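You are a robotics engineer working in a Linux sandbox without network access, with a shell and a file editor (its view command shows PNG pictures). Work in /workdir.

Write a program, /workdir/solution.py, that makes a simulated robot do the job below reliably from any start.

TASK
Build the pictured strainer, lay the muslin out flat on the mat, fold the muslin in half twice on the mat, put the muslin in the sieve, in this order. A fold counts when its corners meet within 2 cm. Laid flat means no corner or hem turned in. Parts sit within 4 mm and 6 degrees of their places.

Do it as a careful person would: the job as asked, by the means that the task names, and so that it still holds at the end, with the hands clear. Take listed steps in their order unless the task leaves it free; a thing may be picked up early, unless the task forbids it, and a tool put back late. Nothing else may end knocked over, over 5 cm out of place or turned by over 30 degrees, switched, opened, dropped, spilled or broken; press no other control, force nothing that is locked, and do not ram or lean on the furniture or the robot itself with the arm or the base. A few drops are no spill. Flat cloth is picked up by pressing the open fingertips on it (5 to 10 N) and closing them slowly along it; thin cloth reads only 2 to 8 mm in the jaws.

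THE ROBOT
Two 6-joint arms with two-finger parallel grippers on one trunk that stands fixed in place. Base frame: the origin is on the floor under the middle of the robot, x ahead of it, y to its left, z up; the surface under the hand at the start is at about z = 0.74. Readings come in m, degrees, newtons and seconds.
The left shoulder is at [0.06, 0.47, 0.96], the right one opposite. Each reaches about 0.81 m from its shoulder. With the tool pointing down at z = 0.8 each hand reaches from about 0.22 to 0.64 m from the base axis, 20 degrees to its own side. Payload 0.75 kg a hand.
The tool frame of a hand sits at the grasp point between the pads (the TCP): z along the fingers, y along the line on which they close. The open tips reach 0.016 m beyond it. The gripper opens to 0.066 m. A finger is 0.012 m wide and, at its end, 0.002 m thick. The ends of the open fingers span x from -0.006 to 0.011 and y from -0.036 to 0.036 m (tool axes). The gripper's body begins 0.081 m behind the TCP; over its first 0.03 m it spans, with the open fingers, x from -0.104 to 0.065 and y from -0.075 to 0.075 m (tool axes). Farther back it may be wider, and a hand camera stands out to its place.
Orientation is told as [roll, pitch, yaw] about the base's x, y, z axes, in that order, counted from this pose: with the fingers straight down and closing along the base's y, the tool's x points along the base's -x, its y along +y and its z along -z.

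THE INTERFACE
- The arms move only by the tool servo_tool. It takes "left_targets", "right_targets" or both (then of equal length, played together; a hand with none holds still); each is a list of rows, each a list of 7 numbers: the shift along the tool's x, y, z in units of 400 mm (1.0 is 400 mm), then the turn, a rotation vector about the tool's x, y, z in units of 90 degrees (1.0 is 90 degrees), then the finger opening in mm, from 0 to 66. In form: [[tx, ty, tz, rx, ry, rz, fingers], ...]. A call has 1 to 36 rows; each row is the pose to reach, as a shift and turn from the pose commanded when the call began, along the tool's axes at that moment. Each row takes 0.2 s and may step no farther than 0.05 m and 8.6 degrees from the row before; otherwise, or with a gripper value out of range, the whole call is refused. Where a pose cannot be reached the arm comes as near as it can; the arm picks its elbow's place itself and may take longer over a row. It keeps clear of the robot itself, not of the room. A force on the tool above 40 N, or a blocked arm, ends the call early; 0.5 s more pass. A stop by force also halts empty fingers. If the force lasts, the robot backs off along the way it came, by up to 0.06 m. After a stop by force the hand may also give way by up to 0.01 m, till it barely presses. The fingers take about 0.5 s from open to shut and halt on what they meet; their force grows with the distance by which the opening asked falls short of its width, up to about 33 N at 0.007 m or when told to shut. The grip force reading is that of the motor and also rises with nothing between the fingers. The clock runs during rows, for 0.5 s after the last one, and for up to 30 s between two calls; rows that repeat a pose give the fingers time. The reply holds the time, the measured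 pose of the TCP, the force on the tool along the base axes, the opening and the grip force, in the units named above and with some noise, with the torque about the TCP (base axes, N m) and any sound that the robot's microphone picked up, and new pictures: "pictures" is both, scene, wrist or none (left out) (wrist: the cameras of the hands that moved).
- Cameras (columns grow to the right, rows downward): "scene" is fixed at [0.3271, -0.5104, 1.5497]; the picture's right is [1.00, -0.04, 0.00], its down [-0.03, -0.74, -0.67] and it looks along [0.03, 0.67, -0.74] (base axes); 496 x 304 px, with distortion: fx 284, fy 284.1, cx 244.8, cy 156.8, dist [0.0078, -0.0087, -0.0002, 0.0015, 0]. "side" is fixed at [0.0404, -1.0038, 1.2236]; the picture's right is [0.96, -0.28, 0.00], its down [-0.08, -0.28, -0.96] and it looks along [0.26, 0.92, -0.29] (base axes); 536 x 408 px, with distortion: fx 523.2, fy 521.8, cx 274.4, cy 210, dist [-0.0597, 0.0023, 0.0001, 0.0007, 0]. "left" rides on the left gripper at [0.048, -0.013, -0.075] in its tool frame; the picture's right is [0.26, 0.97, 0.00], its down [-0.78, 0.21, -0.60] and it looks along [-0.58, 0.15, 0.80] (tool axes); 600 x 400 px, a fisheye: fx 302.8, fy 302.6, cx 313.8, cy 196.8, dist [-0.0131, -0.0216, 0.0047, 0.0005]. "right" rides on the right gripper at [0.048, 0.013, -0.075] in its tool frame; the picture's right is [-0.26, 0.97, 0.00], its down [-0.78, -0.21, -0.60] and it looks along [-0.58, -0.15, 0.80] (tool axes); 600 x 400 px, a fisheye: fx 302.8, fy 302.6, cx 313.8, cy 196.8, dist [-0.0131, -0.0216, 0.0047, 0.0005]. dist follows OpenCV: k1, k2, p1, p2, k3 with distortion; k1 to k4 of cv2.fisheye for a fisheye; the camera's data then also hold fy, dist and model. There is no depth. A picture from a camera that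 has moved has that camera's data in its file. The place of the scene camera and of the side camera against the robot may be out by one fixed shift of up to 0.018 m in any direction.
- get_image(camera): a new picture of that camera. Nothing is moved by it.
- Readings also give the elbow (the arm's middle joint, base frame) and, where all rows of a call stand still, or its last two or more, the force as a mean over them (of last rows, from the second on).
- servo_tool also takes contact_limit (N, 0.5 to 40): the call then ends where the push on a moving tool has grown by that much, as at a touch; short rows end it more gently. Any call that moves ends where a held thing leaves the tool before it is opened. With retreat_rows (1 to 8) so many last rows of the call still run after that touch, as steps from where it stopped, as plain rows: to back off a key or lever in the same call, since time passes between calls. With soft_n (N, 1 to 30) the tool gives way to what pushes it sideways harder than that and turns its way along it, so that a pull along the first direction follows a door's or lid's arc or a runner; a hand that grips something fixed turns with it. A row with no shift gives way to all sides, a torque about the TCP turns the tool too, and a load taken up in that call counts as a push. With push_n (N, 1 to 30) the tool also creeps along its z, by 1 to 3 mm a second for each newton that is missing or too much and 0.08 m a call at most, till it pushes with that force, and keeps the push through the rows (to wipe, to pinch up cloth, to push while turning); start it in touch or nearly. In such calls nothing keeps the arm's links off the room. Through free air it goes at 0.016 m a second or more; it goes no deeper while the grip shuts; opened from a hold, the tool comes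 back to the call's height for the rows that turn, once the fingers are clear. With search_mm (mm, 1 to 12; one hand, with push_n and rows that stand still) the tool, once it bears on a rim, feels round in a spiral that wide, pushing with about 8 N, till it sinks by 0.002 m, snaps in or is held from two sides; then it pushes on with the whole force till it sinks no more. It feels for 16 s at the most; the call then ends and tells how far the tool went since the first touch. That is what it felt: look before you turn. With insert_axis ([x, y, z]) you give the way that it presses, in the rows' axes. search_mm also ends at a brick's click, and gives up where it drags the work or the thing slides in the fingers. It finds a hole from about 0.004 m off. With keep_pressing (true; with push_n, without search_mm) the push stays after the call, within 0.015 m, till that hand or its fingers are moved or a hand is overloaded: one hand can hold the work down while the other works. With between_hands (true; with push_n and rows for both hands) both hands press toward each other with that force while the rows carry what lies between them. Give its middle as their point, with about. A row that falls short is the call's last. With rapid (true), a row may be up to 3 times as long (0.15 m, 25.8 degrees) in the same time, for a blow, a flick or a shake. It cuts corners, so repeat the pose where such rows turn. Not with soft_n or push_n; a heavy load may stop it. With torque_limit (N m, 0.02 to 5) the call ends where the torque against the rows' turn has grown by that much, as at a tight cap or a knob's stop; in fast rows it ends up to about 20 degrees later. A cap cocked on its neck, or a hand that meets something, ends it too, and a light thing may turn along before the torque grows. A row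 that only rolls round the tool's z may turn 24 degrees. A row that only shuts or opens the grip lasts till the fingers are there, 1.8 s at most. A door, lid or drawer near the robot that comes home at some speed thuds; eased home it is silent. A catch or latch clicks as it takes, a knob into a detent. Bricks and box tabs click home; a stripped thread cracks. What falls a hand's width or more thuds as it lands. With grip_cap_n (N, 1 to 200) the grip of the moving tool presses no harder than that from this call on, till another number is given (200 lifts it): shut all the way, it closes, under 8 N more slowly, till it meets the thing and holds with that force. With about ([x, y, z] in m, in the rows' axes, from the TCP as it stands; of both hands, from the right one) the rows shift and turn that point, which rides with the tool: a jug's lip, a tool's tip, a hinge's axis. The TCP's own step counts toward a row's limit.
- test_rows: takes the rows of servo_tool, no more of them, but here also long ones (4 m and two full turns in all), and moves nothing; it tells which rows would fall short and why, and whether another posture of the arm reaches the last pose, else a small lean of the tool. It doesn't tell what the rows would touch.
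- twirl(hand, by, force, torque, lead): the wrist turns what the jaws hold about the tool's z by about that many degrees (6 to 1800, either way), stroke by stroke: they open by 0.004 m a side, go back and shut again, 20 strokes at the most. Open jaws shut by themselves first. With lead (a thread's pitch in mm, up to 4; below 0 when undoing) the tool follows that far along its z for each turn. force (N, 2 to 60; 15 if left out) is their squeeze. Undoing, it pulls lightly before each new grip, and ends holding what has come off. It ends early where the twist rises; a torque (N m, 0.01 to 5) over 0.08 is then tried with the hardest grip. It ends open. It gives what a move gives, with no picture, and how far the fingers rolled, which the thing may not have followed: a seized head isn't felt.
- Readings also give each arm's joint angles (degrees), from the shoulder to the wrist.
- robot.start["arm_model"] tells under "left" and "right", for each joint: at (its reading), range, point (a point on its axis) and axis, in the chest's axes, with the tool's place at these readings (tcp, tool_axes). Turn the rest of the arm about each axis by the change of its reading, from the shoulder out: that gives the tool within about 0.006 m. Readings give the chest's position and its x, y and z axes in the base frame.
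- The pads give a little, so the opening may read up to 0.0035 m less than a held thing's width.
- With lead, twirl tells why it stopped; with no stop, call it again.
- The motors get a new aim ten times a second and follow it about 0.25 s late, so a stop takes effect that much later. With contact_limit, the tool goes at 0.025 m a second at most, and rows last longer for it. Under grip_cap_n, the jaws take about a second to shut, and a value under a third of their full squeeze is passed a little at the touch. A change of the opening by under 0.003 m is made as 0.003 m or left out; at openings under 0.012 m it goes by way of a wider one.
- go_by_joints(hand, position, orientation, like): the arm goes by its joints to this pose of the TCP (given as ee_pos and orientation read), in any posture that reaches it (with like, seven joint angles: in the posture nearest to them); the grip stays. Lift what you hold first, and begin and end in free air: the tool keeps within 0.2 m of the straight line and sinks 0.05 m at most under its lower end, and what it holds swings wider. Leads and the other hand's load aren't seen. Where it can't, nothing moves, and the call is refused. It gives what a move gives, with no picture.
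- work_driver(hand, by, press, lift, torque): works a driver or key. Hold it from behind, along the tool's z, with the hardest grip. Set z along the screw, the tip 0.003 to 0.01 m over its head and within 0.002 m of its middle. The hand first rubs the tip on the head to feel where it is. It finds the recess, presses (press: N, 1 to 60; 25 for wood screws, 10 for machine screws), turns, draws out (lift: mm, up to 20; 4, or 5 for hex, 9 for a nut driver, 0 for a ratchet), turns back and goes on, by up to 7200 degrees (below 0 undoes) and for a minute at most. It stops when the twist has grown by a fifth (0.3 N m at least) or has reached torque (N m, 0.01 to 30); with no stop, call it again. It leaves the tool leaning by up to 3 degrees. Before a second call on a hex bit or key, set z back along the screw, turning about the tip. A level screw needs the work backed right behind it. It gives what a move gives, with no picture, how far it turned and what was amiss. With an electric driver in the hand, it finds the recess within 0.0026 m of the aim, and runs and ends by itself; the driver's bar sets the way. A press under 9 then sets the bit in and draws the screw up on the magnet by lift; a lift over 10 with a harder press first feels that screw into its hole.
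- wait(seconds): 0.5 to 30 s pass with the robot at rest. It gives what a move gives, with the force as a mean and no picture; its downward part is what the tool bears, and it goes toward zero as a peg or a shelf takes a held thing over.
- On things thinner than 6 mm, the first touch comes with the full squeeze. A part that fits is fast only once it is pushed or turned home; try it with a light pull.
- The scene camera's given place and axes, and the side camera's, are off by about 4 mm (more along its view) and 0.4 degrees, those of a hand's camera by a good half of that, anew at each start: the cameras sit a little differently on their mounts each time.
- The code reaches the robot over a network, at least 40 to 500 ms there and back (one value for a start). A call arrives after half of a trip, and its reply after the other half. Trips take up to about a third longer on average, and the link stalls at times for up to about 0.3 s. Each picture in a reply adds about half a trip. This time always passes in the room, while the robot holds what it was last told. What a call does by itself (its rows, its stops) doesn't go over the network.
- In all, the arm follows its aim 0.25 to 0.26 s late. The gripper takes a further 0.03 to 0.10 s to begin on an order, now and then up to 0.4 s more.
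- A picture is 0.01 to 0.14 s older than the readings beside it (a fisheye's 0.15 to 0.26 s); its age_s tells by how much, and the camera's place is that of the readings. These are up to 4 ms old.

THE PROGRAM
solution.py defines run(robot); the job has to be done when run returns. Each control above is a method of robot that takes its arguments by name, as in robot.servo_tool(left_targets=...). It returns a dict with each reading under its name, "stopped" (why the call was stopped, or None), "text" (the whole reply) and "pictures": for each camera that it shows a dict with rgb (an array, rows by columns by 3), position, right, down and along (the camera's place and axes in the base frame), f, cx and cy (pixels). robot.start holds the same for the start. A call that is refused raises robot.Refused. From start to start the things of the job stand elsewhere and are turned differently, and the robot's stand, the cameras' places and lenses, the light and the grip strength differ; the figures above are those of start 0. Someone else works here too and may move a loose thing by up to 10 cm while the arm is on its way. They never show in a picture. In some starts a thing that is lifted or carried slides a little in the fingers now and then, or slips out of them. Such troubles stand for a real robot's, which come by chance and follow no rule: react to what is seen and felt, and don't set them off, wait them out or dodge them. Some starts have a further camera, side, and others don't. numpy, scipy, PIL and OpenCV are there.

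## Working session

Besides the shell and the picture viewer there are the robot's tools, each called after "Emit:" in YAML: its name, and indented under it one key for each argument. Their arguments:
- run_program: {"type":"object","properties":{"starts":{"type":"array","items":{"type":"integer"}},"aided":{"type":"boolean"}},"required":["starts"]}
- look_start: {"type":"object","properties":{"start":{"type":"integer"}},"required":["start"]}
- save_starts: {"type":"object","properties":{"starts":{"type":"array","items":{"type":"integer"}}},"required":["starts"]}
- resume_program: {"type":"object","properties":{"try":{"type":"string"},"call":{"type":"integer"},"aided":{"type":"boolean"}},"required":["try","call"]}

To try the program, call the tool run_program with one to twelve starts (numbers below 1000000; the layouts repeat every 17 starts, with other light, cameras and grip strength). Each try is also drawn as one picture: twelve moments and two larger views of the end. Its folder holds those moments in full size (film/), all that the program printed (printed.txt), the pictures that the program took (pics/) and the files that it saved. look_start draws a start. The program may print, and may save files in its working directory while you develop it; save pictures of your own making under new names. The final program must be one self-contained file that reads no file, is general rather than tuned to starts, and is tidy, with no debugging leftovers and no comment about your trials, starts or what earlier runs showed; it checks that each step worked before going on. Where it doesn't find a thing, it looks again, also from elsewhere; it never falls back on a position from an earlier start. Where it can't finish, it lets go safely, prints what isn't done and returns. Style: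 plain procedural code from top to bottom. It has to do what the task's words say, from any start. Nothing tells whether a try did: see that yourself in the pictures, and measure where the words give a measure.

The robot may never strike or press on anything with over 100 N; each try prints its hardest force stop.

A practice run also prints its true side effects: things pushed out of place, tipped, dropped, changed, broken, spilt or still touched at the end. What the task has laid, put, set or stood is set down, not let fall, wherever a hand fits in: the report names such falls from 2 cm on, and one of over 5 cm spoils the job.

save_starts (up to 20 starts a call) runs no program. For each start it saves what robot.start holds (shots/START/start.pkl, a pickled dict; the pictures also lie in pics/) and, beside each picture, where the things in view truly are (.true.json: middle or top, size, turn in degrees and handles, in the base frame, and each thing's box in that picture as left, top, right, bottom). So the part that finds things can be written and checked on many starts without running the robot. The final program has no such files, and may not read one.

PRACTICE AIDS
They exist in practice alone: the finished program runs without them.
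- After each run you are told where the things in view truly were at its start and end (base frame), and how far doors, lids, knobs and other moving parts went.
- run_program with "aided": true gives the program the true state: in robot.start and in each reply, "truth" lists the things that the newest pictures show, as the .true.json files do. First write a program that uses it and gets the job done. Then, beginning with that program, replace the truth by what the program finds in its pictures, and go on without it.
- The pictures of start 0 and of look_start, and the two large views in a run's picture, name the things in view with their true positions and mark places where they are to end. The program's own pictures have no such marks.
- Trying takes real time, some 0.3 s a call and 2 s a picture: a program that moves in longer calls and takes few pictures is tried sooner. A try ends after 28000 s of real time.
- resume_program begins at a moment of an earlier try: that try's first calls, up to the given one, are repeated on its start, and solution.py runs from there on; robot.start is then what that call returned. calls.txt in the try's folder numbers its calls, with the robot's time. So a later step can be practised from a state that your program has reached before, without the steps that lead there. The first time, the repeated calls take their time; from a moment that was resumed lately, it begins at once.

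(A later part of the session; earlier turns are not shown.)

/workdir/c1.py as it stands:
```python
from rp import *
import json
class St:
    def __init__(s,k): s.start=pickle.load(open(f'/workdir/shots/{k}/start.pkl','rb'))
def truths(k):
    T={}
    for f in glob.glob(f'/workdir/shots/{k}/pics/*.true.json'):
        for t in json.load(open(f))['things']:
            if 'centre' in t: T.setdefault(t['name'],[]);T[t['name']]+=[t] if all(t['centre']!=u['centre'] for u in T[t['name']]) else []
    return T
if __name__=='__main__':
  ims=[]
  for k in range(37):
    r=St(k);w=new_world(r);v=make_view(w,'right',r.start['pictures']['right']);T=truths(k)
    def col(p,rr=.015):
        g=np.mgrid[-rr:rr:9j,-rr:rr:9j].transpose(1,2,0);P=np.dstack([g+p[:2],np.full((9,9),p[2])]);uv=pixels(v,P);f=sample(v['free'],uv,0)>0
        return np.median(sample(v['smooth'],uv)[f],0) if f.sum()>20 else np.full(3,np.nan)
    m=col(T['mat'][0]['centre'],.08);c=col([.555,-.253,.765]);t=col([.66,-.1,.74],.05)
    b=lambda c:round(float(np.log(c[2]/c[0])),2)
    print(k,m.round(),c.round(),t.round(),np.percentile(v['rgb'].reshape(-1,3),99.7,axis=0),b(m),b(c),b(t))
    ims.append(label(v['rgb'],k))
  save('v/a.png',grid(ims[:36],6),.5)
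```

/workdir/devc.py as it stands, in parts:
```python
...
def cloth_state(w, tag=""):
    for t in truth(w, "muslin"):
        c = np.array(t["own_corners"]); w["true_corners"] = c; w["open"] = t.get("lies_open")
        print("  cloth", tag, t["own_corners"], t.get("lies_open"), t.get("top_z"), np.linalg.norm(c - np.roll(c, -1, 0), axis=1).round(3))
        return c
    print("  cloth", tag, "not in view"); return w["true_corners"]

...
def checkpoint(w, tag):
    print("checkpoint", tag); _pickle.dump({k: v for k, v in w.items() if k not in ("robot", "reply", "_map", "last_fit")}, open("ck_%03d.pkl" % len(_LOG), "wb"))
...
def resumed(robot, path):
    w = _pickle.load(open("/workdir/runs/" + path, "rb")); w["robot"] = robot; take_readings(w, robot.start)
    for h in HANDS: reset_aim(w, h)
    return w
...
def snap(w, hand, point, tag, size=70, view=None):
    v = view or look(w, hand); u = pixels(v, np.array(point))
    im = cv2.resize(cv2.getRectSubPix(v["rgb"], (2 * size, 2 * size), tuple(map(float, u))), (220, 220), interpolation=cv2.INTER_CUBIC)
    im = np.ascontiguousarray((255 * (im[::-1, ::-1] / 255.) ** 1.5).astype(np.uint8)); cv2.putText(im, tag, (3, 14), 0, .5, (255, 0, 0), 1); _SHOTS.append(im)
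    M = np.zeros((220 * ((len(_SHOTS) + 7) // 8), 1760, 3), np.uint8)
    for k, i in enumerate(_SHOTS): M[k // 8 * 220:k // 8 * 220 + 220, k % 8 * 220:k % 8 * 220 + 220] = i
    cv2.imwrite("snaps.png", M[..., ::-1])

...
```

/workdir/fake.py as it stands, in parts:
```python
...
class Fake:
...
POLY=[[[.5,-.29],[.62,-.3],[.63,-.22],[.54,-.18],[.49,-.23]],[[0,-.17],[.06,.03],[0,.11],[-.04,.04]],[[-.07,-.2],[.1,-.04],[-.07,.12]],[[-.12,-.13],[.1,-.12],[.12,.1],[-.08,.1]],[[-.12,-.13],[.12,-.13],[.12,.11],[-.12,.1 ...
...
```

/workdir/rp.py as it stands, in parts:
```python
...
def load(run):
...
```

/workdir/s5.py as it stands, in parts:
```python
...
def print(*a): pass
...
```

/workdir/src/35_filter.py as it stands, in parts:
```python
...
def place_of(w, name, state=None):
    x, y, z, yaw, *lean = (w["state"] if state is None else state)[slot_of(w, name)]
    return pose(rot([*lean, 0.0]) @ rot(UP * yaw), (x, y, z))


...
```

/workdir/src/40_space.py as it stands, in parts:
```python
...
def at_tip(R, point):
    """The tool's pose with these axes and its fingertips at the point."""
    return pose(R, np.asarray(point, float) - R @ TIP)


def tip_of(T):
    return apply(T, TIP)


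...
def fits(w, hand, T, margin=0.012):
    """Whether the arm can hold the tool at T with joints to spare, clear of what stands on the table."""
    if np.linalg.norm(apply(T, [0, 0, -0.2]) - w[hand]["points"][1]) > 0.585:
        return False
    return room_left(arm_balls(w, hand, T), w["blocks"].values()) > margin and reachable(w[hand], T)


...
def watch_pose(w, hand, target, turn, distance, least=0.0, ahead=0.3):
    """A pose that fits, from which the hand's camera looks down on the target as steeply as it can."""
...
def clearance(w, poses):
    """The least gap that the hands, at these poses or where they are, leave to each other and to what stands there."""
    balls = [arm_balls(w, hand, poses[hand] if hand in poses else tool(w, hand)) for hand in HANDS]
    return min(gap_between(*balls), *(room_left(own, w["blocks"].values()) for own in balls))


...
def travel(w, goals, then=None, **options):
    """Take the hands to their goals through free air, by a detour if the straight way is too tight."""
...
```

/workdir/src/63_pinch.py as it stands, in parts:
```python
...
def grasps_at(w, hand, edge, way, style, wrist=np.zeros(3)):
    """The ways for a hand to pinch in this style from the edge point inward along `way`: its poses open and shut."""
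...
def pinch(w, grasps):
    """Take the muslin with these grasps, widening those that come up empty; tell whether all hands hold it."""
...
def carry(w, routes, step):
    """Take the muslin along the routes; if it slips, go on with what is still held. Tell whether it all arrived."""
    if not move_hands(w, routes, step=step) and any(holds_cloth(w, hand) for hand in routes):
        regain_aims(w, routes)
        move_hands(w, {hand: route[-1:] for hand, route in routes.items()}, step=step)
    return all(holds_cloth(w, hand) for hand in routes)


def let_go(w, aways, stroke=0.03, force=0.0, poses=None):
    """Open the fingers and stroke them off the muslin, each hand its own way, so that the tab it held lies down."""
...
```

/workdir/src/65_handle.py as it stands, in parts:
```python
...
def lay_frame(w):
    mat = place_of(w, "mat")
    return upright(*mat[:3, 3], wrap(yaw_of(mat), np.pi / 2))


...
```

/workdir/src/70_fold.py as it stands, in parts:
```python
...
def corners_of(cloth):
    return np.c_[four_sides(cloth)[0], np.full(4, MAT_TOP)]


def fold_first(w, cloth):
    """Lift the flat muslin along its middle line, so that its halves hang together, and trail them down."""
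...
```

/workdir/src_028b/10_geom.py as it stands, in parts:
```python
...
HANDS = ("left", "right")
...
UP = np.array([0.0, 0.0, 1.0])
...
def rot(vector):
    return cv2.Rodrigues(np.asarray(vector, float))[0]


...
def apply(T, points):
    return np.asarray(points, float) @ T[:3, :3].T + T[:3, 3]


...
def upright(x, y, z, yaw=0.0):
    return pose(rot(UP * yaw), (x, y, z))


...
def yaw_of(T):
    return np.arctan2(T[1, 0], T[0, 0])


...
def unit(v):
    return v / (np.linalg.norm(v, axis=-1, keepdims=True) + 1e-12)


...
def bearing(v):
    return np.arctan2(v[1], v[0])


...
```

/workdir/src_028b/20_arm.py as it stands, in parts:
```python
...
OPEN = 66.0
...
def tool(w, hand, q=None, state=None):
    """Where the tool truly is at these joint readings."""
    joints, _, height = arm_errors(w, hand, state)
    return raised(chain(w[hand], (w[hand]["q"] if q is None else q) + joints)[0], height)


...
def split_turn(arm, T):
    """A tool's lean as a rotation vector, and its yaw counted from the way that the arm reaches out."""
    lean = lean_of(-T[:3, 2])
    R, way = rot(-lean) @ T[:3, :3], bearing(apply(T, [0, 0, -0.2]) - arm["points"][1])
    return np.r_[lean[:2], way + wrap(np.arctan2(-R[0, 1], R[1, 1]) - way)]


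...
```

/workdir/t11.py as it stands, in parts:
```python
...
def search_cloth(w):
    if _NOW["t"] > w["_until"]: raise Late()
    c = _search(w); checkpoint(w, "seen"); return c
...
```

```bash
cd /workdir && cat fake3.py q1.py s9.py ed.py m1.py; ls runs/023_start5 | head -50; python3 -c "
import pickle
w=pickle.load(open('runs/023_start5/ck_049.pkl','rb')); print(w.keys()); print(w['left'].keys())
w=pickle.load(open('runs/029_start17/ck_288.pkl','rb')); print(w.keys()); print(w['left'].keys())
"
```

```text
"""cloth stand-in whose outline follows what the program did"""
import fake,sys,os,numpy as np
from fake import *
def rect(c,a,hx,hy): return (apply(upright(*c[:2],0,a),[[-hx,-hy,0],[hx,-hy,0],[hx,hy,0],[-hx,-hy*-1,0]])[:,:2])
def hook(name,fn):
    f=G[name]
    def g(w,*a,**k):
        r=f(w,*a,**k);fn(w,r,*a);return r
    G[name]=g
S={}
def setp(w,p): F=S['F'];F.polys=[np.array(p)-F.T['mat'][0]['centre'][:2]];F.n=1
M=lambda w:place_of(w,'mat')[:2,3]
hook('draw_out',lambda w,r,*a:setp(w,np.array(POLY[2])+M(w)))
hook('spread_out',lambda w,r,*a:setp(w,rect(M(w),yaw_of(lay_frame(w)),.121,.121)))
def pl(w,r,c,place): S['place']=place
hook('plan_first_fold',pl)
hook('fold_first',lambda w,r,*a:setp(w,rect(S['place'][:2,3],yaw_of(S['place']),.121,.06)))
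hook('fold_second',lambda w,r,*a:setp(w,rect(apply(S['place'],[-.06,0,0]),yaw_of(S['place']),.06,.06)))
cnt=[0]
ll=G['_layer_left'] if '_layer_left' in G else G['layer_left']
def fl(*a): ll(*a);cnt[0]+=1;return cnt[0]%3==2
G['_layer_left' if '_layer_left' in G else 'layer_left']=fl
class F3(Fake):
    def servo_tool(s,**k):
        n=s.n;r=Fake.servo_tool(s,**k);s.n=n;return r
os.makedirs('/tmp/fk',exist_ok=True);os.chdir('/tmp/fk')
for k in map(int,sys.argv[1:]):
    G['_LOG'].clear();G['_OUT'].clear();G['_NOW']['t']=0;print('start',k);S['F']=F3(k,POLY);G['run'](S['F'])
import sys,glob,re,numpy as np,ast,os
def err(c):
    c=np.array(c); z=(c[:,:2]-c[:,:2].mean(0))@[1,1j]
    best=9
    for s in (1,-1):
        u=(z*(-1j*s)**np.arange(4)).sum(); i=.24/2**.5*u/abs(u)*(1j*s)**np.arange(4)
        best=min(best,np.hypot(abs(z-i),c[:,2]-.745).max())
    return best
for run in sys.argv[1:]:
  for d in sorted(glob.glob(f'runs/{run}_start*'),key=lambda d:int(d.split('start')[1])):
    out=[]
    for l in open(d+'/log.txt'):
        m=re.match(r'\[ *(\d+) +([\d.]+)\] +cloth seen.*?(\[\[.*\]\]) ([\d.]+)',l)
        if m:
            e=err(ast.literal_eval(m[3]))
            if e<.009: out.append((int(m[1]),round(float(m[2])),round(e*1e3),float(m[4]),os.path.exists(d+'/ck_%03d.pkl'%int(m[1]))))
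    print(d,out[:3])
"""fold history: true corners in the strip's frame at each stage"""
import sys,re,glob,ast,numpy as np
np.set_printoptions(linewidth=200,suppress=True)
for d in sorted(glob.glob(f'runs/{sys.argv[1]}_start*'),key=lambda d:int(d.split('start')[1])):
    k=d.split('start')[1]
    if len(sys.argv)>2 and k not in sys.argv[2:]: continue
    L=[l.split('] ',1)[-1] for l in open(d+'/log.txt').read().split('\n')]
    C=lambda l:np.array(ast.literal_eval(re.search(r'(\[\[.*\]\])',l).group(1)))
    for i,l in enumerate(L):
        if l.startswith('fold plan'):
            j=next((j for j in range(i,len(L)) if L[j].startswith('lower')),None)
            if j is None: continue
            low=[int(x) for x in re.findall(r'\((\d)\)',L[j])];a=np.radians(float(l.split()[3]));tr=np.array([float(x) for x in re.search(r'\[(.*?)\]',l).group(1).split()])
            R=np.array([[np.cos(a),np.sin(a),0],tr,[0,0,1]]);flat=C([x for x in L[:i] if 'cloth seen' in x][-1]);e=next(j for j in range(i,len(L)) if 'cloth seen' in L[j])
            s='%s F1 flatz %s open %s '%(k,(flat[:,2]*1e3-744).round().astype(int),[x for x in L[i:e] if x.startswith('lifted')][-1][7:].replace(' ',''))
            for x in L[i:e+1]:
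                if re.match(r'\s+cloth (hanging|seen)',x) and '[[' in x:
                    c=C(x);s+=' '+x.split()[1][:4]
                    for lo in sorted(low,key=lambda n:c[n]@R[0]):
                        up=[n for n in ((lo+1)%4,(lo-1)%4) if n not in low];s+=' %s'%((R@(c[up[0]]-c[lo]))*1e3).round().astype(int) if up else ' ?'
            print(s,'|',L[e-1][5:].split('gaps')[0])
def sub(path, a, b, n=1):
    path='/workdir/src/'+path if '/' not in path and path[0].isdigit() else path
    s=open(path).read(); assert s.count(a)>=1, (path,a); open(path,'w').write(s.replace(a,b) if n==0 else s.replace(a,b,n))
def swap(path, name, text):
    """replace a top-level function"""
    import re
    path='/workdir/src/'+path if '/' not in path and path[0].isdigit() else path
    s=open(path).read(); m=re.search(r'^def %s\(.*?(?=\n\n\n|\n*\Z)'%name,s,re.S|re.M); assert m,name
    open(path,'w').write(s[:m.start()]+text.strip('\n')+s[m.end():])
"""montage of overhead views at each look, true corners marked: m1.py RUN START:first:count ..."""
import sys
from rp import *
import re,ast
run=sys.argv[1];ims=[]
for spec in sys.argv[2:]:
    k,a,n=map(int,spec.split(':'));d=f'runs/{run}_start{k}';s,L=load(d);cks=sorted(glob.glob(d+'/ck_*.pkl'))
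    for f in cks[a:a+n]:
        c=int(f[-7:-4]);w=pickle.load(open(f,'rb'));V=[]
        j=max(i for i in range(c) if any(h in L[i][2].get('pictures',{}) for h in HANDS));r=L[j][2];take_readings(w,r)
        for h in HANDS:
            if h in r['pictures']: V.append(make_view(w,h,r['pictures'][h]))
        v=V[-1];v['camera']=camera_pose(w,v);t=[t for t in r['truth'] if t['name']=='muslin'][0];m=np.array(t['centre']);N=290;S=.37
        g=np.stack(np.meshgrid(np.linspace(S/2,-S/2,N),np.linspace(S/2,-S/2,N),indexing='ij'),-1);P=np.concatenate([g+m[:2],np.full((N,N,1),.746)],-1)
        uv=pixels(v,P.reshape(-1,3)).reshape(N,N,2).astype(np.float32);im=cv2.remap(v['rgb'],uv[...,0],uv[...,1],cv2.INTER_CUBIC).astype(float)
        hi=np.percentile(im[...,0],97);im=np.ascontiguousarray((255*np.clip((im/hi),0,1.03)**3/1.1).astype(np.uint8))
        for i,p in enumerate(t['own_corners']):
            u=((m[:2]+S/2-p[:2])/S*N).astype(int)[::-1];cv2.drawMarker(im,tuple(map(int,u)),(255,0,255),cv2.MARKER_TILTED_CROSS,6);cv2.putText(im,'%d:%d'%(i,p[2]*1e3-744),(int(u[0])+4,int(u[1])-3),0,.38,(255,60,0),1)
        ims.append(label(im,f'{k} c{c}'))
save('v/m.png',grid(ims,6))
calls.txt
ck_010.pkl
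ck_022.pkl
ck_035.pkl
ck_048.pkl
ck_049.pkl
ck_062.pkl
ck_073.pkl
film
film.png
log.pkl
log.txt
map_011.png
map_023.png
map_036.png
map_049.png
map_062.png
map_073.png
pics
printed.txt
solution.py
dict_keys(['state', 'doubt', 'slots', 'blocks', 'left', 'right', 'chance', 'true_corners', 'var', 'cloth_limit', 'held_at', 'doubled', 'true_sieve', 'open'])
dict_keys(['hand', 'at', 'range', 'axes', 'points', 'tool', 'trim', 'load', 'grip', 'lost_aim', 'read', 'q', 'opening', 'force', 'mount', 'aim'])
dict_keys(['state', 'doubt', 'slots', 'blocks', 'chance', 'held_at', 'doubled', 'on_mat', 'left', 'right', 'true_base', 'true_corners', '_var', 'found', 'quiet', '_built', 'cloth_limit', '_until', 'open'])
dict_keys(['hand', 'at', 'range', 'axes', 'points', 'tool', 'trim', 'load', 'grip', 'lost_aim', 'read', 'q', 'opening', 'force', 'mount', 'aim'])
```

```bash
cd /workdir && grep -h "TRIAL" runs/02[6-9]_start*/log.txt | cut -c1-150 | tail -50; for d in runs/02[6-9]_start*; do if grep -q SIEVE $d/log.txt; then echo $d; grep -B22 SIEVE $d/log.txt | grep -E "cloth (seen|pinched|hanging|down)" | cut -c1-170; fi; done; python3 s9.py 029
```

```text
[308 906.9] TRIAL var 1 place 0 n 0 iron 0 pitch 5 jut 7 z0 [4. 3.] -> lower 58 upper 61 open 2.7 camera both
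[321 939.4] TRIAL var 2 place 1 n 0 iron 1 pitch 1 jut 15 z0 [7. 5.] -> lower 76 upper 74 open 2.0 camera both
[334 973.1] TRIAL var 3 place 2 n 0 iron 0 pitch 0 jut -19 z0 [6. 7.] -> lower 5 upper 31 open 1.6 camera LEFT
[346 1004.4] TRIAL var 3 place 2 n 1 iron 0 pitch 0 jut -5 z0 [5. 1.] -> lower 39 upper 37 open 2.3 camera both
[359 1044.9] TRIAL var 0 place 3 n 0 iron 1 pitch 3 jut -1 z0 [1. 1.] -> lower 56 upper 57 open 2.3 camera both
[372 1080.8] TRIAL var 0 real n 1 jut 25 z0 [ 1. 10.] -> lower 59 upper 34 open 2.3 camera LEFT
[385 1114.2] TRIAL var 0 real n 2 jut 6 z0 [0. 8.] -> lower 70 upper 73 open 1.6 camera both
[256 760.1] TRIAL var 3 place 0 n 0 iron 0 pitch 0 jut 2 z0 [1. 5.] -> lower 49 upper 64 open 6.5 camera both
[269 798.4] TRIAL var 0 place 1 n 0 iron 1 pitch 3 jut 13 z0 [ 1. 10.] -> lower 69 upper 48 open 2.3 camera both
[282 833.1] TRIAL var 1 place 2 n 0 iron 0 pitch 5 jut -9 z0 [ 1. 21.] -> lower 40 upper 49 open 3.4 camera both
[420 1216.6] TRIAL var 1 real n 1 jut 1 z0 [ 1. 12.] -> lower 53 upper 76 open 2.4 camera both
[349 931.4] TRIAL var 3 place 0 n 0 iron 1 pitch 0 jut 13 z0 [ 1. 11.] -> lower 44 upper 66 open 2.6 camera both
[362 963.1] TRIAL var 0 place 1 n 0 iron 0 pitch 3 jut 12 z0 [ 3. 18.] -> lower 79 upper 82 open 2.6 camera both
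[375 995.0] TRIAL var 1 place 2 n 0 iron 1 pitch 5 jut 13 z0 [ 6. 23.] -> lower 48 upper 63 open 2.6 camera both
[388 1024.6] TRIAL var 2 place 3 n 0 iron 0 pitch 1 jut -17 z0 [1. 1.] -> lower 38 upper 77 open 2.0 camera both
[393 1056.1] TRIAL var 0 place 0 n 0 iron 1 pitch 3 jut 15 z0 [ 4. 11.] -> lower 50 upper 66 open 2.3 camera both
[406 1092.7] TRIAL var 1 place 1 n 0 iron 0 pitch 2 jut -3 z0 [1. 6.] -> lower 53 upper 52 open 2.9 camera both
[419 1125.9] TRIAL var 3 real n 1 jut 20 z0 [ 3. 10.] -> lower 3 upper 6 open 7.9 camera both
[292 974.3] TRIAL var 1 place 0 n 0 iron 0 pitch 2 jut -1 z0 [ 9. 10.] -> lower 57 upper 77 open 2.7 camera both
[305 1010.9] TRIAL var 2 place 1 n 0 iron 1 pitch 1 jut 20 z0 [1. 6.] -> lower 76 upper 71 open 1.9 camera both
[318 1047.7] TRIAL var 3 place 2 n 0 iron 0 pitch 0 jut 8 z0 [ 2. 14.] -> lower 34 upper 57 open 2.7 camera both
[331 1082.2] TRIAL var 0 place 3 n 0 iron 1 pitch 3 jut -13 z0 [ 9. 15.] -> lower 50 upper 54 open 2.0 camera both
[344 1118.9] TRIAL var 0 real n 1 jut -22 z0 [1. 3.] -> lower 1 upper 3 open 2.4 camera both
[236 700.7] TRIAL var 1 real n 1 jut 6 z0 [7. 9.] -> lower 73 upper 78 open 2.7 camera both
[312 934.3] TRIAL var 0 place 0 n 0 iron 0 pitch 6 jut -7 z0 [ 7. 12.] -> lower 57 upper 74 open 2.2 camera both
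[325 967.8] TRIAL var 1 place 1 n 0 iron 1 pitch 2 jut 20 z0 [ 1. 10.] -> lower 51 upper 71 open 2.2 camera both
[338 1003.6] TRIAL var 2 place 2 n 0 iron 0 pitch 1 jut -26 z0 [ 1. 17.] -> lower 1 upper 61 open 1.7 camera LEFT
[350 1038.2] TRIAL var 2 place 2 n 1 iron 0 pitch 10 jut -25 z0 [ 0. 17.] -> lower 48 upper 73 open 2.6 camera both
[363 1074.5] TRIAL var 3 place 3 n 0 iron 1 pitch 0 jut -36 z0 [6. 3.] -> lower 60 upper 61 open 2.6 camera both
runs/029_start17
[383 1111.7]   cloth pinched [[0.503, 0.112, 0.775], [0.299, 0.038, 0.748], [0.291, 0.054, 0.746], [0.492, 0.109, 0.783]] 0.42 0.797 [0.219 0.018 0.212 0.014]
[386 1119.8]   cloth down [[0.338, 0.032, 0.776], [0.299, 0.038, 0.747], [0.288, 0.055, 0.745], [0.331, 0.029, 0.785]] 0.25 0.794 [0.049 0.02  0.064 0.012]
[389 1128.1]   cloth seen [[0.297, 0.009, 0.77], [0.298, 0.038, 0.747], [0.288, 0.055, 0.745], [0.277, 0.019, 0.761]] 0.25 0.781 [0.037 0.02  0.041 0.024]
[396 1152.6]   cloth pinched [[0.297, 0.007, 0.771], [0.298, 0.038, 0.747], [0.288, 0.056, 0.745], [0.278, 0.019, 0.761]] 0.23 0.788 [0.039 0.021 0.042 0.025]
[398 1161.6]   cloth hanging [[0.26, 0.424, 0.944], [0.301, 0.462, 0.945], [0.279, 0.464, 0.921], [0.275, 0.425, 0.924]] 0.11 1.08 [0.056 0.033 0.039 0.025]
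[399 1168.1]   cloth down [[0.297, 0.395, 0.872], [0.369, 0.431, 0.905], [0.314, 0.445, 0.887], [0.295, 0.406, 0.874]] 0.2 0.913 [0.087 0.06  0.045 0.011]
runs/029_start22
[418 1214.1]   cloth pinched [[0.462, 0.101, 0.773], [0.458, 0.094, 0.797], [0.268, 0.013, 0.747], [0.27, 0.004, 0.745]] 0.45 0.797 [0.025 0.213 0.009 0.217]
[421 1222.3]   cloth down [[0.324, 0.026, 0.764], [0.307, 0.009, 0.774], [0.268, 0.013, 0.747], [0.269, 0.004, 0.745]] 0.28 0.804 [0.026 0.048 0.009 0.062]
[424 1230.5]   cloth seen [[0.31, 0.016, 0.762], [0.292, 0.0, 0.755], [0.268, 0.013, 0.748], [0.269, 0.004, 0.745]] 0.29 0.769 [0.025 0.028 0.01  0.046]
[431 1254.9]   cloth pinched [[0.32, 0.019, 0.762], [0.302, 0.002, 0.754], [0.274, 0.016, 0.747], [0.273, 0.005, 0.745]] 0.27 0.784 [0.026 0.032 0.011 0.052]
[433 1264.5]   cloth hanging [[0.29, 0.485, 0.952], [0.288, 0.472, 0.941], [0.305, 0.481, 0.913], [0.31, 0.476, 0.917]] 0.11 1.076 [0.017 0.034 0.008 0.041]
[434 1270.8]   cloth down [[0.333, 0.447, 0.892], [0.325, 0.453, 0.879], [0.324, 0.467, 0.907], [0.332, 0.468, 0.9]] 0.22 0.907 [0.016 0.031 0.011 0.022]
runs/029_start24
[417 1123.3]   cloth pinched [[0.328, 0.068, 0.765], [0.336, 0.051, 0.777], [0.431, 0.196, 0.75], [0.477, 0.189, 0.747]] 0.41 0.803 [0.022 0.175 0.047 0.193]
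[420 1130.9]   cloth down [[0.418, 0.153, 0.759], [0.436, 0.139, 0.769], [0.432, 0.197, 0.75], [0.477, 0.189, 0.747]] 0.25 0.79 [0.025 0.061 0.046 0.07 ]
[423 1144.2]   cloth seen [[0.421, 0.157, 0.757], [0.457, 0.152, 0.77], [0.432, 0.196, 0.75], [0.477, 0.189, 0.747]] 0.25 0.79 [0.039 0.054 0.046 0.065]
[429 1162.1]   cloth pinched [[0.422, 0.162, 0.764], [0.498, 0.165, 0.762], [0.437, 0.196, 0.751], [0.477, 0.189, 0.747]] 0.23 0.791 [0.076 0.069 0.041 0.064]
[431 1169.7]   cloth hanging [[0.459, 0.46, 0.821], [0.485, 0.482, 0.828], [0.457, 0.431, 0.805], [0.483, 0.437, 0.809]] 0.11 0.971 [0.035 0.063 0.027 0.035]
[432 1176.1]   cloth down [[0.487, 0.422, 0.769], [0.523, 0.447, 0.761], [0.469, 0.425, 0.755], [0.502, 0.407, 0.744]] 0.24 0.784 [0.045 0.059 0.039 0.033]
runs/029_start25
[342 1116.1]   cloth pinched [[0.264, 0.043, 0.768], [0.285, 0.051, 0.787], [0.41, 0.175, 0.747], [0.401, 0.15, 0.745]] 0.39 0.793 [0.029 0.181 0.027 0.175]
[345 1125.0]   cloth down [[0.385, 0.145, 0.774], [0.401, 0.153, 0.769], [0.411, 0.176, 0.745], [0.401, 0.15, 0.745]] 0.24 0.777 [0.019 0.035 0.028 0.033]
[348 1134.6]   cloth seen [[0.399, 0.157, 0.781], [0.403, 0.159, 0.767], [0.41, 0.176, 0.745], [0.401, 0.15, 0.745]] 0.24 0.781 [0.015 0.029 0.028 0.037]
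[355 1159.9]   cloth pinched [[0.4, 0.157, 0.778], [0.402, 0.157, 0.766], [0.407, 0.176, 0.745], [0.401, 0.15, 0.745]] 0.22 0.784 [0.012 0.029 0.027 0.034]
[357 1169.4]   cloth hanging [[0.226, 0.481, 0.947], [0.246, 0.47, 0.938], [0.254, 0.461, 0.911], [0.266, 0.463, 0.923]] 0.11 1.079 [0.025 0.03  0.017 0.05 ]
[358 1176.0]   cloth down [[0.255, 0.415, 0.896], [0.273, 0.433, 0.872], [0.264, 0.454, 0.866], [0.313, 0.422, 0.863]] 0.26 0.903 [0.035 0.024 0.059 0.067]
17 F1 flatz [1 1 4 1] open [0.002,0.0016]  hang [  2 -21   1] [-4 -1 11] seen [ 3 -3  2] [-7  8 -1] | 0.521 0.0044 [0.1227 0.2441 0.1183 0.2535] 
19 F1 flatz [5 5 6 6] open [0.0015,0.0015]  hang [  4 -33   8] [  0 -15   2] seen [ 3  2 10] [-2 -1  4] | 0.523 0.0034 [0.1237 0.2473 0.12   0.2485] 
20 F1 flatz [2 7 8 1] open [0.0009,0.0016]  hang [10 -8  6] [-51 -90   2] seen [14 -9 -1] [-54 -85   6] | 0.354 0.0172 [0.1316 0.2232 0.0911 0.1772] 
22 F1 flatz [ 2 11  4  4] open [0.0014,0.0017]  hang [ -4 -14  -4] [ -1 -25   8] seen [ 0 -6  1] [-1  0 11] | 0.521 0.0037 [0.1209 0.248  0.1192 0.2542] 
23 F1 flatz [ 1 14  8  7] open [0.0017]  hang [ -9 -25  31] [ -5 -13  -4] seen [-6 25 12] [-13  -3  10] | 0.514 0.0077 [0.1184 0.2479 0.1196 0.2527] 
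24 F1 flatz [ 8  5  5 13] open [0.0017,0.0018]  hang [ -1 -38  24] [-13 -36  -7] seen [-13  25   4] [-14  -8   7] | 0.533 0.0087 [0.1231 0.2426 0.1232 0.2619] 
25 F1 flatz [4 2 3 1] open [0.0019,0.002]  hang [ 17 -29  16] [ -6 -31  -9] seen [ 2 19  3] [  0 -11   1] | 0.503 0.0076 [0.1158 0.2386 0.121  0.2551] 
26 F1 flatz [9 1 4 1] open [0.0017,0.0017]  hang [-19 -15  24] [ -7 -20 -11] seen [-19  22   0] [ -6 -13   2] | 0.544 0.0104 [0.1288 0.2519 0.1188 0.2563] 
28 F1 flatz [ 7  1  1 10] open [0.0017,0.0017]  hang [  4 -25   3] [ 6 -3 -6] seen [ 0  2 10] [  8 -10   5] | 0.52 0.0063 [0.1227 0.2481 0.1163 0.2503] 
```

```bash
cd /workdir && cp -r src src_030 && cat src/52_find.py | sed -n 1,145p && grep -n "^def " src/30_vision.py src/35_filter.py src/55_build.py && grep -A12 "def look" src/30_vision.py src/35_filter.py
```

```text
# ---------------------------------------------------------------- finding the rigid things

SURVEY = [((0.35, 0.40), 0.0), ((0.36, 0.64), 1.0), ((0.53, 0.62), 0.0), ((0.50, 0.56), -1.1), ((0.50, 0.40), 0.9),
          ((0.42, 0.10), 0.9), ((0.42, 0.12), -1.2)]
FARTHER = [((0.52, 0.70), 1.0), ((0.32, 0.74), -0.8), ((0.60, 0.45), 0.0), ((0.30, 0.50), 2.2), ((0.50, 0.22), 0.0)]
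LANDMARKS = ("base", "hopper", "sieve", "mat")


def levelled(T):
    return pose(rot(-lean_of(T[:3, 2])) @ T[:3, :3], T[:3, 3])


def tilt_of(T):
    return np.linalg.norm(lean_of(T[:3, 2]))


def note_block(w, name, margin=0.0):
    thing, place = THINGS[name], place_of(w, name)
    if name != "mat":
        top = raised(levelled(place), thing["above"] + max(thing["half"]) * np.sin(tilt_of(place)))
        w["blocks"][name] = (top, *np.add(thing["half"], margin))


def beyond_block(block, points):
    """How far points lie outside a block, seen from above."""
    top, half_x, half_y = block
    return np.linalg.norm(np.maximum(np.abs(apply(inv(top), points)[..., :2]) - [half_x, half_y], 0), axis=-1)


def spot(w, view, name, seen_at=None, **limits):
    """Look for a thing where it is expected in the view; give the fit if it was there."""
    thing = THINGS[name]
    clear = without_surroundings(w, view, place_of(w, name)[2, 3] + thing["above"] + 0.003, name)
    fit = observe(w, clear, name, thing["shape"], seen_at, **limits)
    view["camera"] = clear["camera"]
    if fit:
        note_block(w, name)
    return fit


def view_of(w, target, turn, distance=0.32, ahead=0.62, hand="left"):
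    """Take a view of the target from the nearest of these turns that the arm can do."""
    for own in sorted(np.arange(-2.4, 2.5, 0.3), key=lambda own: abs(own - turn)):
        T = watch_pose(w, hand, target, own, distance, ahead=ahead)
        if T is not None:
            return watch(w, {hand: T})[0]
    return look(w, hand)


def learn_from_landmarks(w, view):
    """Find the large things by their tints and fit them, which also calibrates the arm."""
    for name in LANDMARKS:
        thing = THINGS[name]
        matches = match_tint(without_surroundings(w, view, np.inf), thing, thing["top"])
        known = name in w["found"]
        if matches and not known:
            assume(w, name, matches[0], 0.05, 0.001 if name == "hopper" else 0.0004, 0.2)
        if matches:
            place = place_of(w, name)
            rough = upright(*matches[0][:3, 3], yaw_of(place) + wrap(yaw_of(matches[0]) - yaw_of(place), thing["period"]))
            if spot(w, view, name, rough, hits=25 if name == "mat" else 50):
                w["found"].add(name)
                continue
        if known and len(w["found"]) > 2 and np.trace(w["doubt"][:6, :6]) < 0.03 ** 2:
            spot(w, view, name)


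def vacant(w, name, T):
    """Whether no other thing is known to be where this one might seem to be."""
    others, room = (POSTS, 0.011) if name in POSTS else (["sieve", "hopper"], 0.001) if name in ("dish", "can") else ([], 0)
    return all(beyond_block(w["blocks"][other], T[:3, 3]) > room for other in others if other != name and other in w["blocks"])


def locate(w, name, views, z, height=0.001, tilt=0.0):
    """Search these views for a thing at about height z, and take the pose that they confirm best; tell whether any did."""
    thing = THINGS[name]
    for view in views:
        view["camera"] = camera_pose(w, view)
    guesses = match_posts(views, z) if name in POSTS else [T for view in views for T in match_tint(view, thing, z)]
    guesses = [T for T in guesses if vacant(w, name, T)][:6]
    if tilt > 0.1:
        guesses += [pose(rot(0.3 * heading(k * np.pi / 3)) @ T[:3, :3], T[:3, 3]) for T in guesses[:3] for k in range(6)]
    if name not in w["slots"]:
        assume(w, name, upright(0, 0, z))
    before, best = (w["state"], w["doubt"]), (0.0, None)
    w["quiet"] = True  # DEV
    for T in guesses:
        w["state"], w["doubt"] = before[0].copy(), before[1].copy()
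        assume(w, name, T, 0.005, height, 0.05, tilt)
        seen = [fit for view in views if (fit := spot(w, view, name, share=0.68))]
        merit = sum(fit["hits"] * fit["share"] ** 2 for fit in seen) * (len(seen) > 1 and vacant(w, name, place_of(w, name)))
        best = max(best, (merit, (w["state"], w["doubt"])), key=lambda option: option[0])
        if merit > 0 and sum(fit["share"] > 0.85 for fit in seen) >= min(len(views), 3):
            break
    w["quiet"] = False  # DEV
    w["state"], w["doubt"] = best[1] or before
    print("locate", name, len(guesses), round(best[0]), w["state"][slot_of(w, name)])  # DEV
    w["blocks"].pop(name, None)
    if best[0] > 0:
        w["found"].add(name)
        note_block(w, name)
    return best[0] > 0


def survey(w):
    """Look over the table until the arm is calibrated and every rigid thing is found."""
    w["blocks"]["unknown"], w["found"], views = (upright(0.6, 0.4, 0.88), 0.4, 0.6), set(), []
    travel(w, {"right": park(w, "right")})
    for (x, y), turn in SURVEY + FARTHER:
        views.append(view_of(w, [x, y, 0.78], turn))
        unknown = w["blocks"].pop("unknown")
        learn_from_landmarks(w, views[-1])
        if len(views) >= len(SURVEY):
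            for name in (name for name in THINGS if name not in w["found"]):
                locate(w, name, views, THINGS[name]["top"])
            if len(w["found"]) == len(THINGS):
                w["blocks"]["stand"] = (raised(place_of(w, "hopper"), -0.004), 0.11, 0.095)
                return
        w["blocks"]["unknown"] = unknown
    raise GiveUp("cannot find: " + ", ".join(sorted(set(THINGS) - w["found"])))


def find_again(w, name):
    """Find a thing that is not where it was: look round its last place first, then all over the table."""
    last, views = place_of(w, name)[:3, 3], []
    doubts = (0.0004, 0.0) if name in ("base", "mat") else (0.008, 0.05 if name in POSTS else 0.15)
    nearby = [((last + 0.06 * heading(2.1 * k))[:2], turn) for k, turn in enumerate((0.7, -0.7, 1.8))]
    for (x, y), turn in nearby + SURVEY + FARTHER:
        note_block(w, name, 0.08)
        views.append(view_of(w, [x, y, last[2] - THINGS[name]["below"] / 2], turn))
        if len(views) > 1 and locate(w, name, views[-4:], last[2], *doubts):
            return
    raise GiveUp("cannot find the %s again" % name)


def recheck(w, name, distance=0.32):
    """Make sure that a thing is still where it was, or find it again."""
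    for turn in (0.6, -0.6):
        view = view_of(w, place_of(w, name)[:3, 3], turn, distance)
        loosen(w, name, 0.003, 0.015)
        if spot(w, view, name, share=0.55):
            return
    find_again(w, name)
src/30_vision.py:12:def project(view, points):
src/30_vision.py:22:def pixels(view, points):
src/30_vision.py:27:def sight_lines(view, uv):
src/30_vision.py:38:def sample(image, uv, how=cv2.INTER_LINEAR):
src/30_vision.py:43:def disc(radius):
src/30_vision.py:47:def hide(view, points, margin=3):
src/30_vision.py:58:def mount(w, hand, state=None):
src/30_vision.py:63:def camera_pose(w, view, state=None):
src/30_vision.py:67:def make_view(w, hand, picture):
src/30_vision.py:81:def look(w, hand):
src/30_vision.py:94:def line(a, b, colour, step=0.005):
src/30_vision.py:101:def circle(middle, radius, colour, count=24):
src/30_vision.py:107:def facing(outline, eye):
src/30_vision.py:112:def rectangle(half_x, half_y, z, colour, step=0.005):
src/30_vision.py:117:def silhouette(top, height, eye):
src/30_vision.py:124:def flanks(radius, low, high, eye, colour, step=0.003):
src/30_vision.py:132:def find_edges(view, T, outline, reach):
src/30_vision.py:155:def fit_outline(view, guess, shape, doubt, reaches):
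src/35_filter.py:10:def new_world(robot):
src/35_filter.py:25:def slot_of(w, name):
src/35_filter.py:29:def place_of(w, name, state=None):
src/35_filter.py:34:def assume(w, name, T, across=0.015, height=0.0004, turn=0.1, tilt=0.0):
src/35_filter.py:45:def loosen(w, name, across, turn, height=0.0, tilt=0.0):
src/35_filter.py:50:def linearise(w, view, name, state):
src/35_filter.py:62:def motions(T):
src/35_filter.py:67:def reaches_for(view, T, doubt, shape):
src/35_filter.py:76:def absorb(w, view, name, fit):
src/35_filter.py:95:def observe(w, view, name, shape, seen_at=None, share=0.62, hits=25):
src/55_build.py:18:def grasps_of(w, name):
src/55_build.py:30:def finger_room(w, T, opening):
src/55_build.py:37:def seat_of(w, job, turn):
src/55_build.py:42:def choose_grasp(w, job):
src/55_build.py:63:def last_view(w):
src/55_build.py:68:def take(w, name, grip):
src/55_build.py:94:def holds(w, name):
src/55_build.py:100:def release(w, name):
src/55_build.py:110:def pose_in_hand(w, view, name, gripped):
src/55_build.py:126:def footprint(name, place, step=0.01):
src/55_build.py:130:def way_over(w, name, start, seat):
src/55_build.py:143:def hide_held(w, view, name, held):
src/55_build.py:152:def aim_afresh(w, job, gripped):
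src/55_build.py:162:def lower_in(w, job, goal, foot):
src/55_build.py:177:def move_holding(w, name, *goals, **options):
src/55_build.py:187:def put_back(w, name, route):
src/55_build.py:195:def bring(w, job, gripped, turn):
src/55_build.py:225:def sits(w, job):
src/55_build.py:248:def fit_part(w, job):
src/55_build.py:269:def build_strainer(w):
src/30_vision.py:def look(w, hand):
src/30_vision.py-    return make_view(w, hand, w["robot"].get_image(camera=hand)["pictures"][hand])
src/30_vision.py-
src/30_vision.py-
src/30_vision.py-# ---------------------------------------------------------------- outlines
src/30_vision.py-# An outline is an array of rows: a point, the tangent there (counter-clockwise round the thing,
src/30_vision.py-# as the camera sees it), and the way in which the colour changes outward (zero for any way).
src/30_vision.py-
src/30_vision.py-ANY, BRIGHTER = np.zeros(3), np.ones(3) / 3 ** 0.5
src/30_vision.py-BLUER = np.array([-1.0, 0.0, 1.0]) / 2 ** 0.5
src/30_vision.py-GREENER = np.array([-1.0, 2.0, -1.0]) / 6 ** 0.5
src/30_vision.py-
src/30_vision.py-
```

```bash
cd /workdir && cat fake.py | head -80; tail -5 runs/023_start5/calls.txt | cut -c1-200; sed -n 45,52p runs/023_start5/calls.txt | cut -c1-200; grep "cloth seen" runs/023_start5/log.txt | cut -c1-200
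```

```text
"""a kinematic stand-in for the robot, to catch slips in the code before a real try"""
import sys,pickle,numpy as np,cv2,os,json,glob
src=open('/workdir/solution.py').read();G={};exec(compile(src,'solution.py','exec'),G);globals().update({k:v for k,v in G.items() if k not in('print','__builtins__')})
from c1 import truths
class Fake:
    class Refused(Exception): pass
    def __init__(s,k,poly):
        s.start=pickle.load(open(f'/workdir/shots/{k}/start.pkl','rb'));s.T=truths(k);s.start['truth']=[t for v in s.T.values() for t in v]
        s.w=new_world(s);s.aim={h:s.w[h]['read'] for h in HANDS};s.op={h:.066 for h in HANDS};s.t=0;s.polys=poly;s.n=0;s.q={h:s.w[h]['q'] for h in HANDS}
    def pic(s,h):
        p=dict(s.start['pictures'][h]);p['camera']=s.pose[h]@s.w[h]['mount'];uv=np.stack(np.indices((400,600))[::-1],-1).astype(float)
        d=sight_lines(p,uv);o=p['camera'][:3,3];P=o+d*((.744-o[2])/np.minimum(d[...,2],-1e-3))[...,None]
        m=s.T['mat'][0];L=apply(inv(upright(*m['centre'],np.radians(m['yaw']))),P);im=np.zeros((400,600,3),np.uint8)+np.uint8([150,190,215]);im[np.abs(L[...,:2]).max(2)<.15]=110
        poly=np.array(s.polys[min(s.n,len(s.polys)-1)]);poly=poly+(m['centre'][:2] if s.n else 0)
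        im[(cross2(np.roll(poly,-1,0)-poly,P[...,None,:2]-poly)>0).all(2)]=245;p['rgb']=im;del p['camera'];return p
    def reply(s,hands=(),pictures='none'):
        r={'t':s.t,'stopped':None,'text':'','truth':s.start['truth']};s.pose={}
        for h in HANDS:
            q=solve_joints(s.w[h],s.aim[h],s.q[h])
            if q is None: q=s.q[h];r['text']+=h+' hand out of reach'
            if ((q<s.w[h]['range'][:,0])|(q>s.w[h]['range'][:,1])).any(): print('JOINT LIMIT',h,np.degrees(q))
            s.q[h]=q;q=q+softness(s.w[h],q)[0];z=tip_of(chain(s.w[h],q)[0])[2];q=q if z>.744 else solve_joints(s.w[h],raised(chain(s.w[h],q)[0],.744-z),q);T=s.pose[h]=chain(s.w[h],q)[0];R=T[:3,:3]@DOWN
            r.update({h+'_ee_pos':T[:3,3],h+'_orientation':np.degrees([np.arctan2(R[2,1],R[2,2]),-np.arcsin(R[2,0]),np.arctan2(R[1,0],R[0,0])]),h+'_joint angles':np.insert(np.degrees(q),2,0),h+'_opening':s.op[h],h+'_wrist_force':[0,0,0],h+'_grasp_force':0})
        r['pictures']={h:s.pic(h) for h in hands} if pictures in('wrist','both') else {}
        return r
    def go_by_joints(s,hand,position,orientation,like):
        r,p,y=np.radians(orientation);s.aim[hand]=pose(tool_axes(y,p,r),position);s.t+=1;return s.reply()
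    def get_image(s,camera): return {'pictures':{camera:s.pic(camera)} if camera in HANDS else {}}
    def wait(s,seconds): return s.reply()
    def servo_tool(s,pictures='none',**k):
        hs=[h for h in HANDS if h+'_targets' in k];A={h:s.aim[h] for h in hs};was=min(s.op.values());worst=np.ones(2)
        for i in range(len(k[hs[0]+'_targets'])):
            for h in hs:
                r=np.array(k[h+'_targets'][i]);T=A[h]@from6(np.r_[r[:3]*.4,r[3:6]*np.pi/2]);d=to6(inv(s.aim[h])@T)
                assert np.linalg.norm(d[:3])<.05*(1+2*k.get('rapid',0)) and np.linalg.norm(d[3:])<.15*(1+2*k.get('rapid',0)),d
                s.aim[h]=T;s.op[h]=max(r[6]/1e3,.0016);q=solve_joints(s.w[h],T,s.q[h]);s.q[h]=s.q[h] if q is None else q
            B={h:arm_balls(s.w,h,s.aim[h]) for h in HANDS};g=gap_between(*B.values())
            b=s.T['strainer base'][0];rl=room_left(B['left'],[(upright(*b['centre'][:2],.868,np.radians(b['yaw'])),.122,.096),(upright(*b['centre'][:2],.892,np.radians(b['yaw'])),.088,.088)])
            worst=np.minimum(worst,[g,rl])
            s.t+=.2
        if worst.min()<0: print('CLASH call',len(G['_LOG']),worst)
        if was<.003 and min(s.op.values())>.003 and 15<min(s.op.values())*1e3<17: s.n+=1
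        s.t+=.7;return s.reply(hs,pictures)
POLY=[[[.5,-.29],[.62,-.3],[.63,-.22],[.54,-.18],[.49,-.23]],[[0,-.17],[.06,.03],[0,.11],[-.04,.04]],[[-.07,-.2],[.1,-.04],[-.07,.12]],[[-.12,-.13],[.1,-.12],[.12,.1],[-.08,.1]],[[-.12,-.13],[.12,-.13],[.12,.11],[-.12,.11]],[[-.12,-.13],[.0,-.13],[.0,.11],[-.12,.11]],[[-.12,-.13],[.0,-.13],[.0,-.01],[-.12,-.01]]]
if __name__=='__main__':
    os.makedirs('/tmp/fk',exist_ok=True);os.chdir('/tmp/fk')
    for k in map(int,sys.argv[1:]):
        G['_LOG'].clear();G['_OUT'].clear();print('start',k);G['run'](Fake(k,POLY))
81 266.2 s servo_tool
82 271.6 s servo_tool
83 273.0 s servo_tool
84 275.9 s servo_tool
85 276.1 s get_image
45 142.4 s servo_tool
46 143.7 s servo_tool
47 146.3 s servo_tool
48 148.5 s servo_tool
49 154.1 s servo_tool
50 163.1 s servo_tool
51 165.4 s servo_tool
52 167.8 s servo_tool
[ 11  35.7]   cloth seen 0.21 [[0.544, -0.183, 0.741], [0.49, -0.228, 0.741], [0.584, -0.291, 0.767], [0.629, -0.221, 0.741]] 0.22 0.789 [0.07  0.116 0.087 0.093]
[ 23  70.9]   cloth seen 0.31 [[0.416, -0.023, 0.745], [0.367, 0.052, 0.745], [0.423, 0.103, 0.745], [0.437, -0.084, 0.745]] 0.33 0.792 [0.09  0.076 0.188 0.065]
[ 36 115.2]   cloth seen 0.50 [[0.4, -0.057, 0.745], [0.287, 0.103, 0.745], [0.353, 0.147, 0.747], [0.387, -0.094, 0.745]] 0.48 0.782 [0.196 0.079 0.243 0.039]
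[ 49 154.1]   cloth seen 1.05 [[0.319, -0.153, 0.745], [0.262, 0.075, 0.745], [0.495, 0.144, 0.75], [0.548, -0.089, 0.745]] 0.99 0.754 [0.235 0.243 0.239 0.238]
[ 62 203.7]   cloth seen 0.52 [[0.38, -0.138, 0.753], [0.318, 0.086, 0.749], [0.313, 0.098, 0.745], [0.386, -0.126, 0.749]] 0.5 0.758 [0.232 0.014 0.236 0.014]
[ 73 239.0]   cloth seen 0.26 [[0.307, 0.109, 0.747], [0.314, 0.088, 0.746], [0.313, 0.098, 0.745], [0.318, 0.086, 0.748]] 0.27 0.763 [0.022 0.01  0.013 0.026]
```

```bash
cd /workdir && cat > t14.py <<'EOF'

def rel(w, tag, origin=None):
    c = cloth_state(w, tag); d = np.linalg.norm(c[:, None] - c[None], axis=2)
    print("   SPREAD", tag, "max %.0f" % (d.max() * 1e3), "pairs", (np.sort(d, 1)[:, 1] * 1e3).round(), *([] if origin is None else ["from tip", ((c - origin) * 1e3).round().tolist()]))
def strip_places(w):
    return [lay_frame(w) @ upright(0, 0, 0, np.pi / 2)]
_plan_first = plan_first_fold
def centre_route(w, hand, grasp, cs, trail, end, droop):
    spot = tip_of(grasp["held"]); axis = np.cross(cs, UP); R = grasp["held"][:3, :3]
    over = end - 0.235 * trail
    stages = [(spot + UP * .06, 0.0), (spot - .02 * cs + UP * .13, .5), (over + UP * .175, 1.), (end - .2 * trail + UP * .135, 1.), (end - .05 * trail + UP * .04, 1.), (end + UP * .008, 1.)]
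    route = [at_tip(rot(axis * droop * s) @ R, p) for p, s in stages]
    return route if all(fits(w, hand, T, .003) for T in route) else None
def fold_centre(w, cloth, half=.026, inset=.012, droop=.785):
    corners = corners_of(cloth); cs = w["closed_side"]
    a, b = sorted(corners, key=lambda p: p @ cs)[2:]; al = unit(b - a); cs = np.cross(UP, al) * np.sign(np.cross(UP, al) @ cs)
    spot = (a + b) / 2 - inset * cs; style = (.001, .001 + 2 * half, .001 + half); opts = []; mat = place_of(w, "mat")[:3, 3]
    for hand in HANDS:
        for lean in (0., .2, .35, -.2):
            for g in grasps_at(w, hand, spot - style[2] * al, al, style, -lean * cs):
                for trail in (al, -al):
                    r = centre_route(w, hand, g, cs, trail, mat + .065 * trail, droop)
                    if r: opts.append((g["cost"] + (hand == "right") + .1 * trail[1], hand, g, r, trail))
    _, hand, g, r, trail = min(opts, key=lambda o: o[0]); other = [h for h in HANDS if h != hand][0]
    print("centre", hand, np.degrees(split_turn(w[hand], g["pose"])).round(), trail, cs, spot)
    if not pinch(w, {hand: g}): return
    eye = watch_pose(w, other, mat + UP * .08, 0., .36, .9)
    if eye is not None and clearance(w, {other: eye, hand: r[2]}) > .01: travel(w, {other: eye}, grip=OPEN)
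    for k, T in enumerate(r):
        carry(w, {hand: [T]}, .018); rel(w, "stage %d" % k, tip_of(tool(w, hand))); snap(w, other, tip_of(T) * [1, 1, .5] + UP * .372, "s%d" % k, 120)
    w["closed_corner"] = trail
    let_go(w, {hand: trail}, 0.024)
def run(robot):
    global MIDDLE_RIDGE
    w = resumed(robot, "023_start5/ck_049.pkl"); w["on_mat"] = True; w["found"] = {"mat"}
    MIDDLE_RIDGE = (.001, .057, .029)
    cloth = search_cloth(w)
    fold_first(w, cloth); cloth = search_cloth(w); rel(w, "fold1"); checkpoint(w, "strip")
    fold_centre(w, cloth); cloth = search_cloth(w); rel(w, "fold2"); checkpoint(w, "quarter")
EOF
cat > fake4.py <<'EOF'
"""run a resumed experiment on the stand-in: fake4.py K  (starts with flat cloth)"""
import fake,sys,os,numpy as np
from fake import *
def rect(c,a,hx,hy): return (apply(upright(*c[:2],0,a),[[-hx,-hy,0],[hx,-hy,0],[hx,hy,0],[-hx,hy,0]])[:,:2])
def hook(name,fn):
    if name not in G: return
    f=G[name]
    def g(w,*a,**k):
        r=f(w,*a,**k);fn(w,r,*a);return r
    G[name]=g
S={}
def setp(w,p): F=S['F'];F.polys=[np.array(p)-F.T['mat'][0]['centre'][:2]];F.n=1
M=lambda w:place_of(w,'mat')[:2,3]
def res(robot,path):
    w=G['aided_start'](robot);setp(w,rect(M(w),yaw_of(lay_frame(w)),.121,.121));w['true_corners']=np.zeros((4,3));return w
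G['resumed']=res
hook('draw_out',lambda w,r,*a:setp(w,np.array(POLY[2])+M(w)))
hook('spread_out',lambda w,r,*a:setp(w,rect(M(w),yaw_of(lay_frame(w)),.121,.121)))
def pl(w,r,c,place): S['place']=place
hook('plan_first_fold',pl)
hook('fold_first',lambda w,r,*a:setp(w,rect(S['place'][:2,3],yaw_of(S['place']),.121,.06)))
hook('fold_second',lambda w,r,*a:setp(w,rect(M(w),bearing(w['closed_corner'])+np.pi/4,.06,.06)))
hook('fold_centre',lambda w,r,*a:setp(w,rect(M(w),bearing(w['closed_corner'])+np.pi/4,.06,.06)))
class F3(Fake):
    def servo_tool(s,**k):
        n=s.n;r=Fake.servo_tool(s,**k);s.n=n;return r
os.makedirs('/tmp/fk',exist_ok=True);os.chdir('/tmp/fk')
for k in map(int,sys.argv[1:]):
    G['_LOG'].clear();G['_OUT'].clear();G['_NOW']['t']=0;print('start',k);S['F']=F3(k,POLY);G['run'](S['F'])
EOF
./mk t14.py && python3 fake4.py 5 && grep -E "fold plan|centre|TIGHT|Error" /tmp/fk/log.txt | cut -c1-250
```

```text
start 5
; rel(w, "fold2"); checkpoint(w, "quarter")
    ~~~~~~~~~~~^^^^^^^^^^
  File "/workdir/fake4.py", line 9, in g
    r=f(w,*a,**k);fn(w,r,*a);return r
  File "solution.py", line 2276, in fold_centre
    _, hand, g, r, trail = min(opts, key=lambda o: o[0]); other = [h for h in HANDS if h != hand][0]
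                           ~~~^^^^^^^^^^^^^^^^^^^^^^^^^^
ValueError: min() iterable argument is empty

wall 3 cpu 3 0]); other = [h for h in HANDS if h != hand][0]
                           ~~~^^^^^^^^^^^^^^^^^^^^^^^^^^
ValueError: min() iterable argument is empty

[ 12  37.6] fold plan 1.41 103.0 [ 0.9744  0.2247 -0.    ] [array([  0.,  -0., -77.]), array([  0.,  -0., -77.]), array([ 15.,   3., -77.]), array([ 17.,   4., -77.])]
    fold_centre(w, cloth); cloth = search_cloth(w); rel(w, "fold2"); checkpoint(w, "quarter")
  File "solution.py", line 2276, in fold_centre
ValueError: min() iterable argument is empty
```

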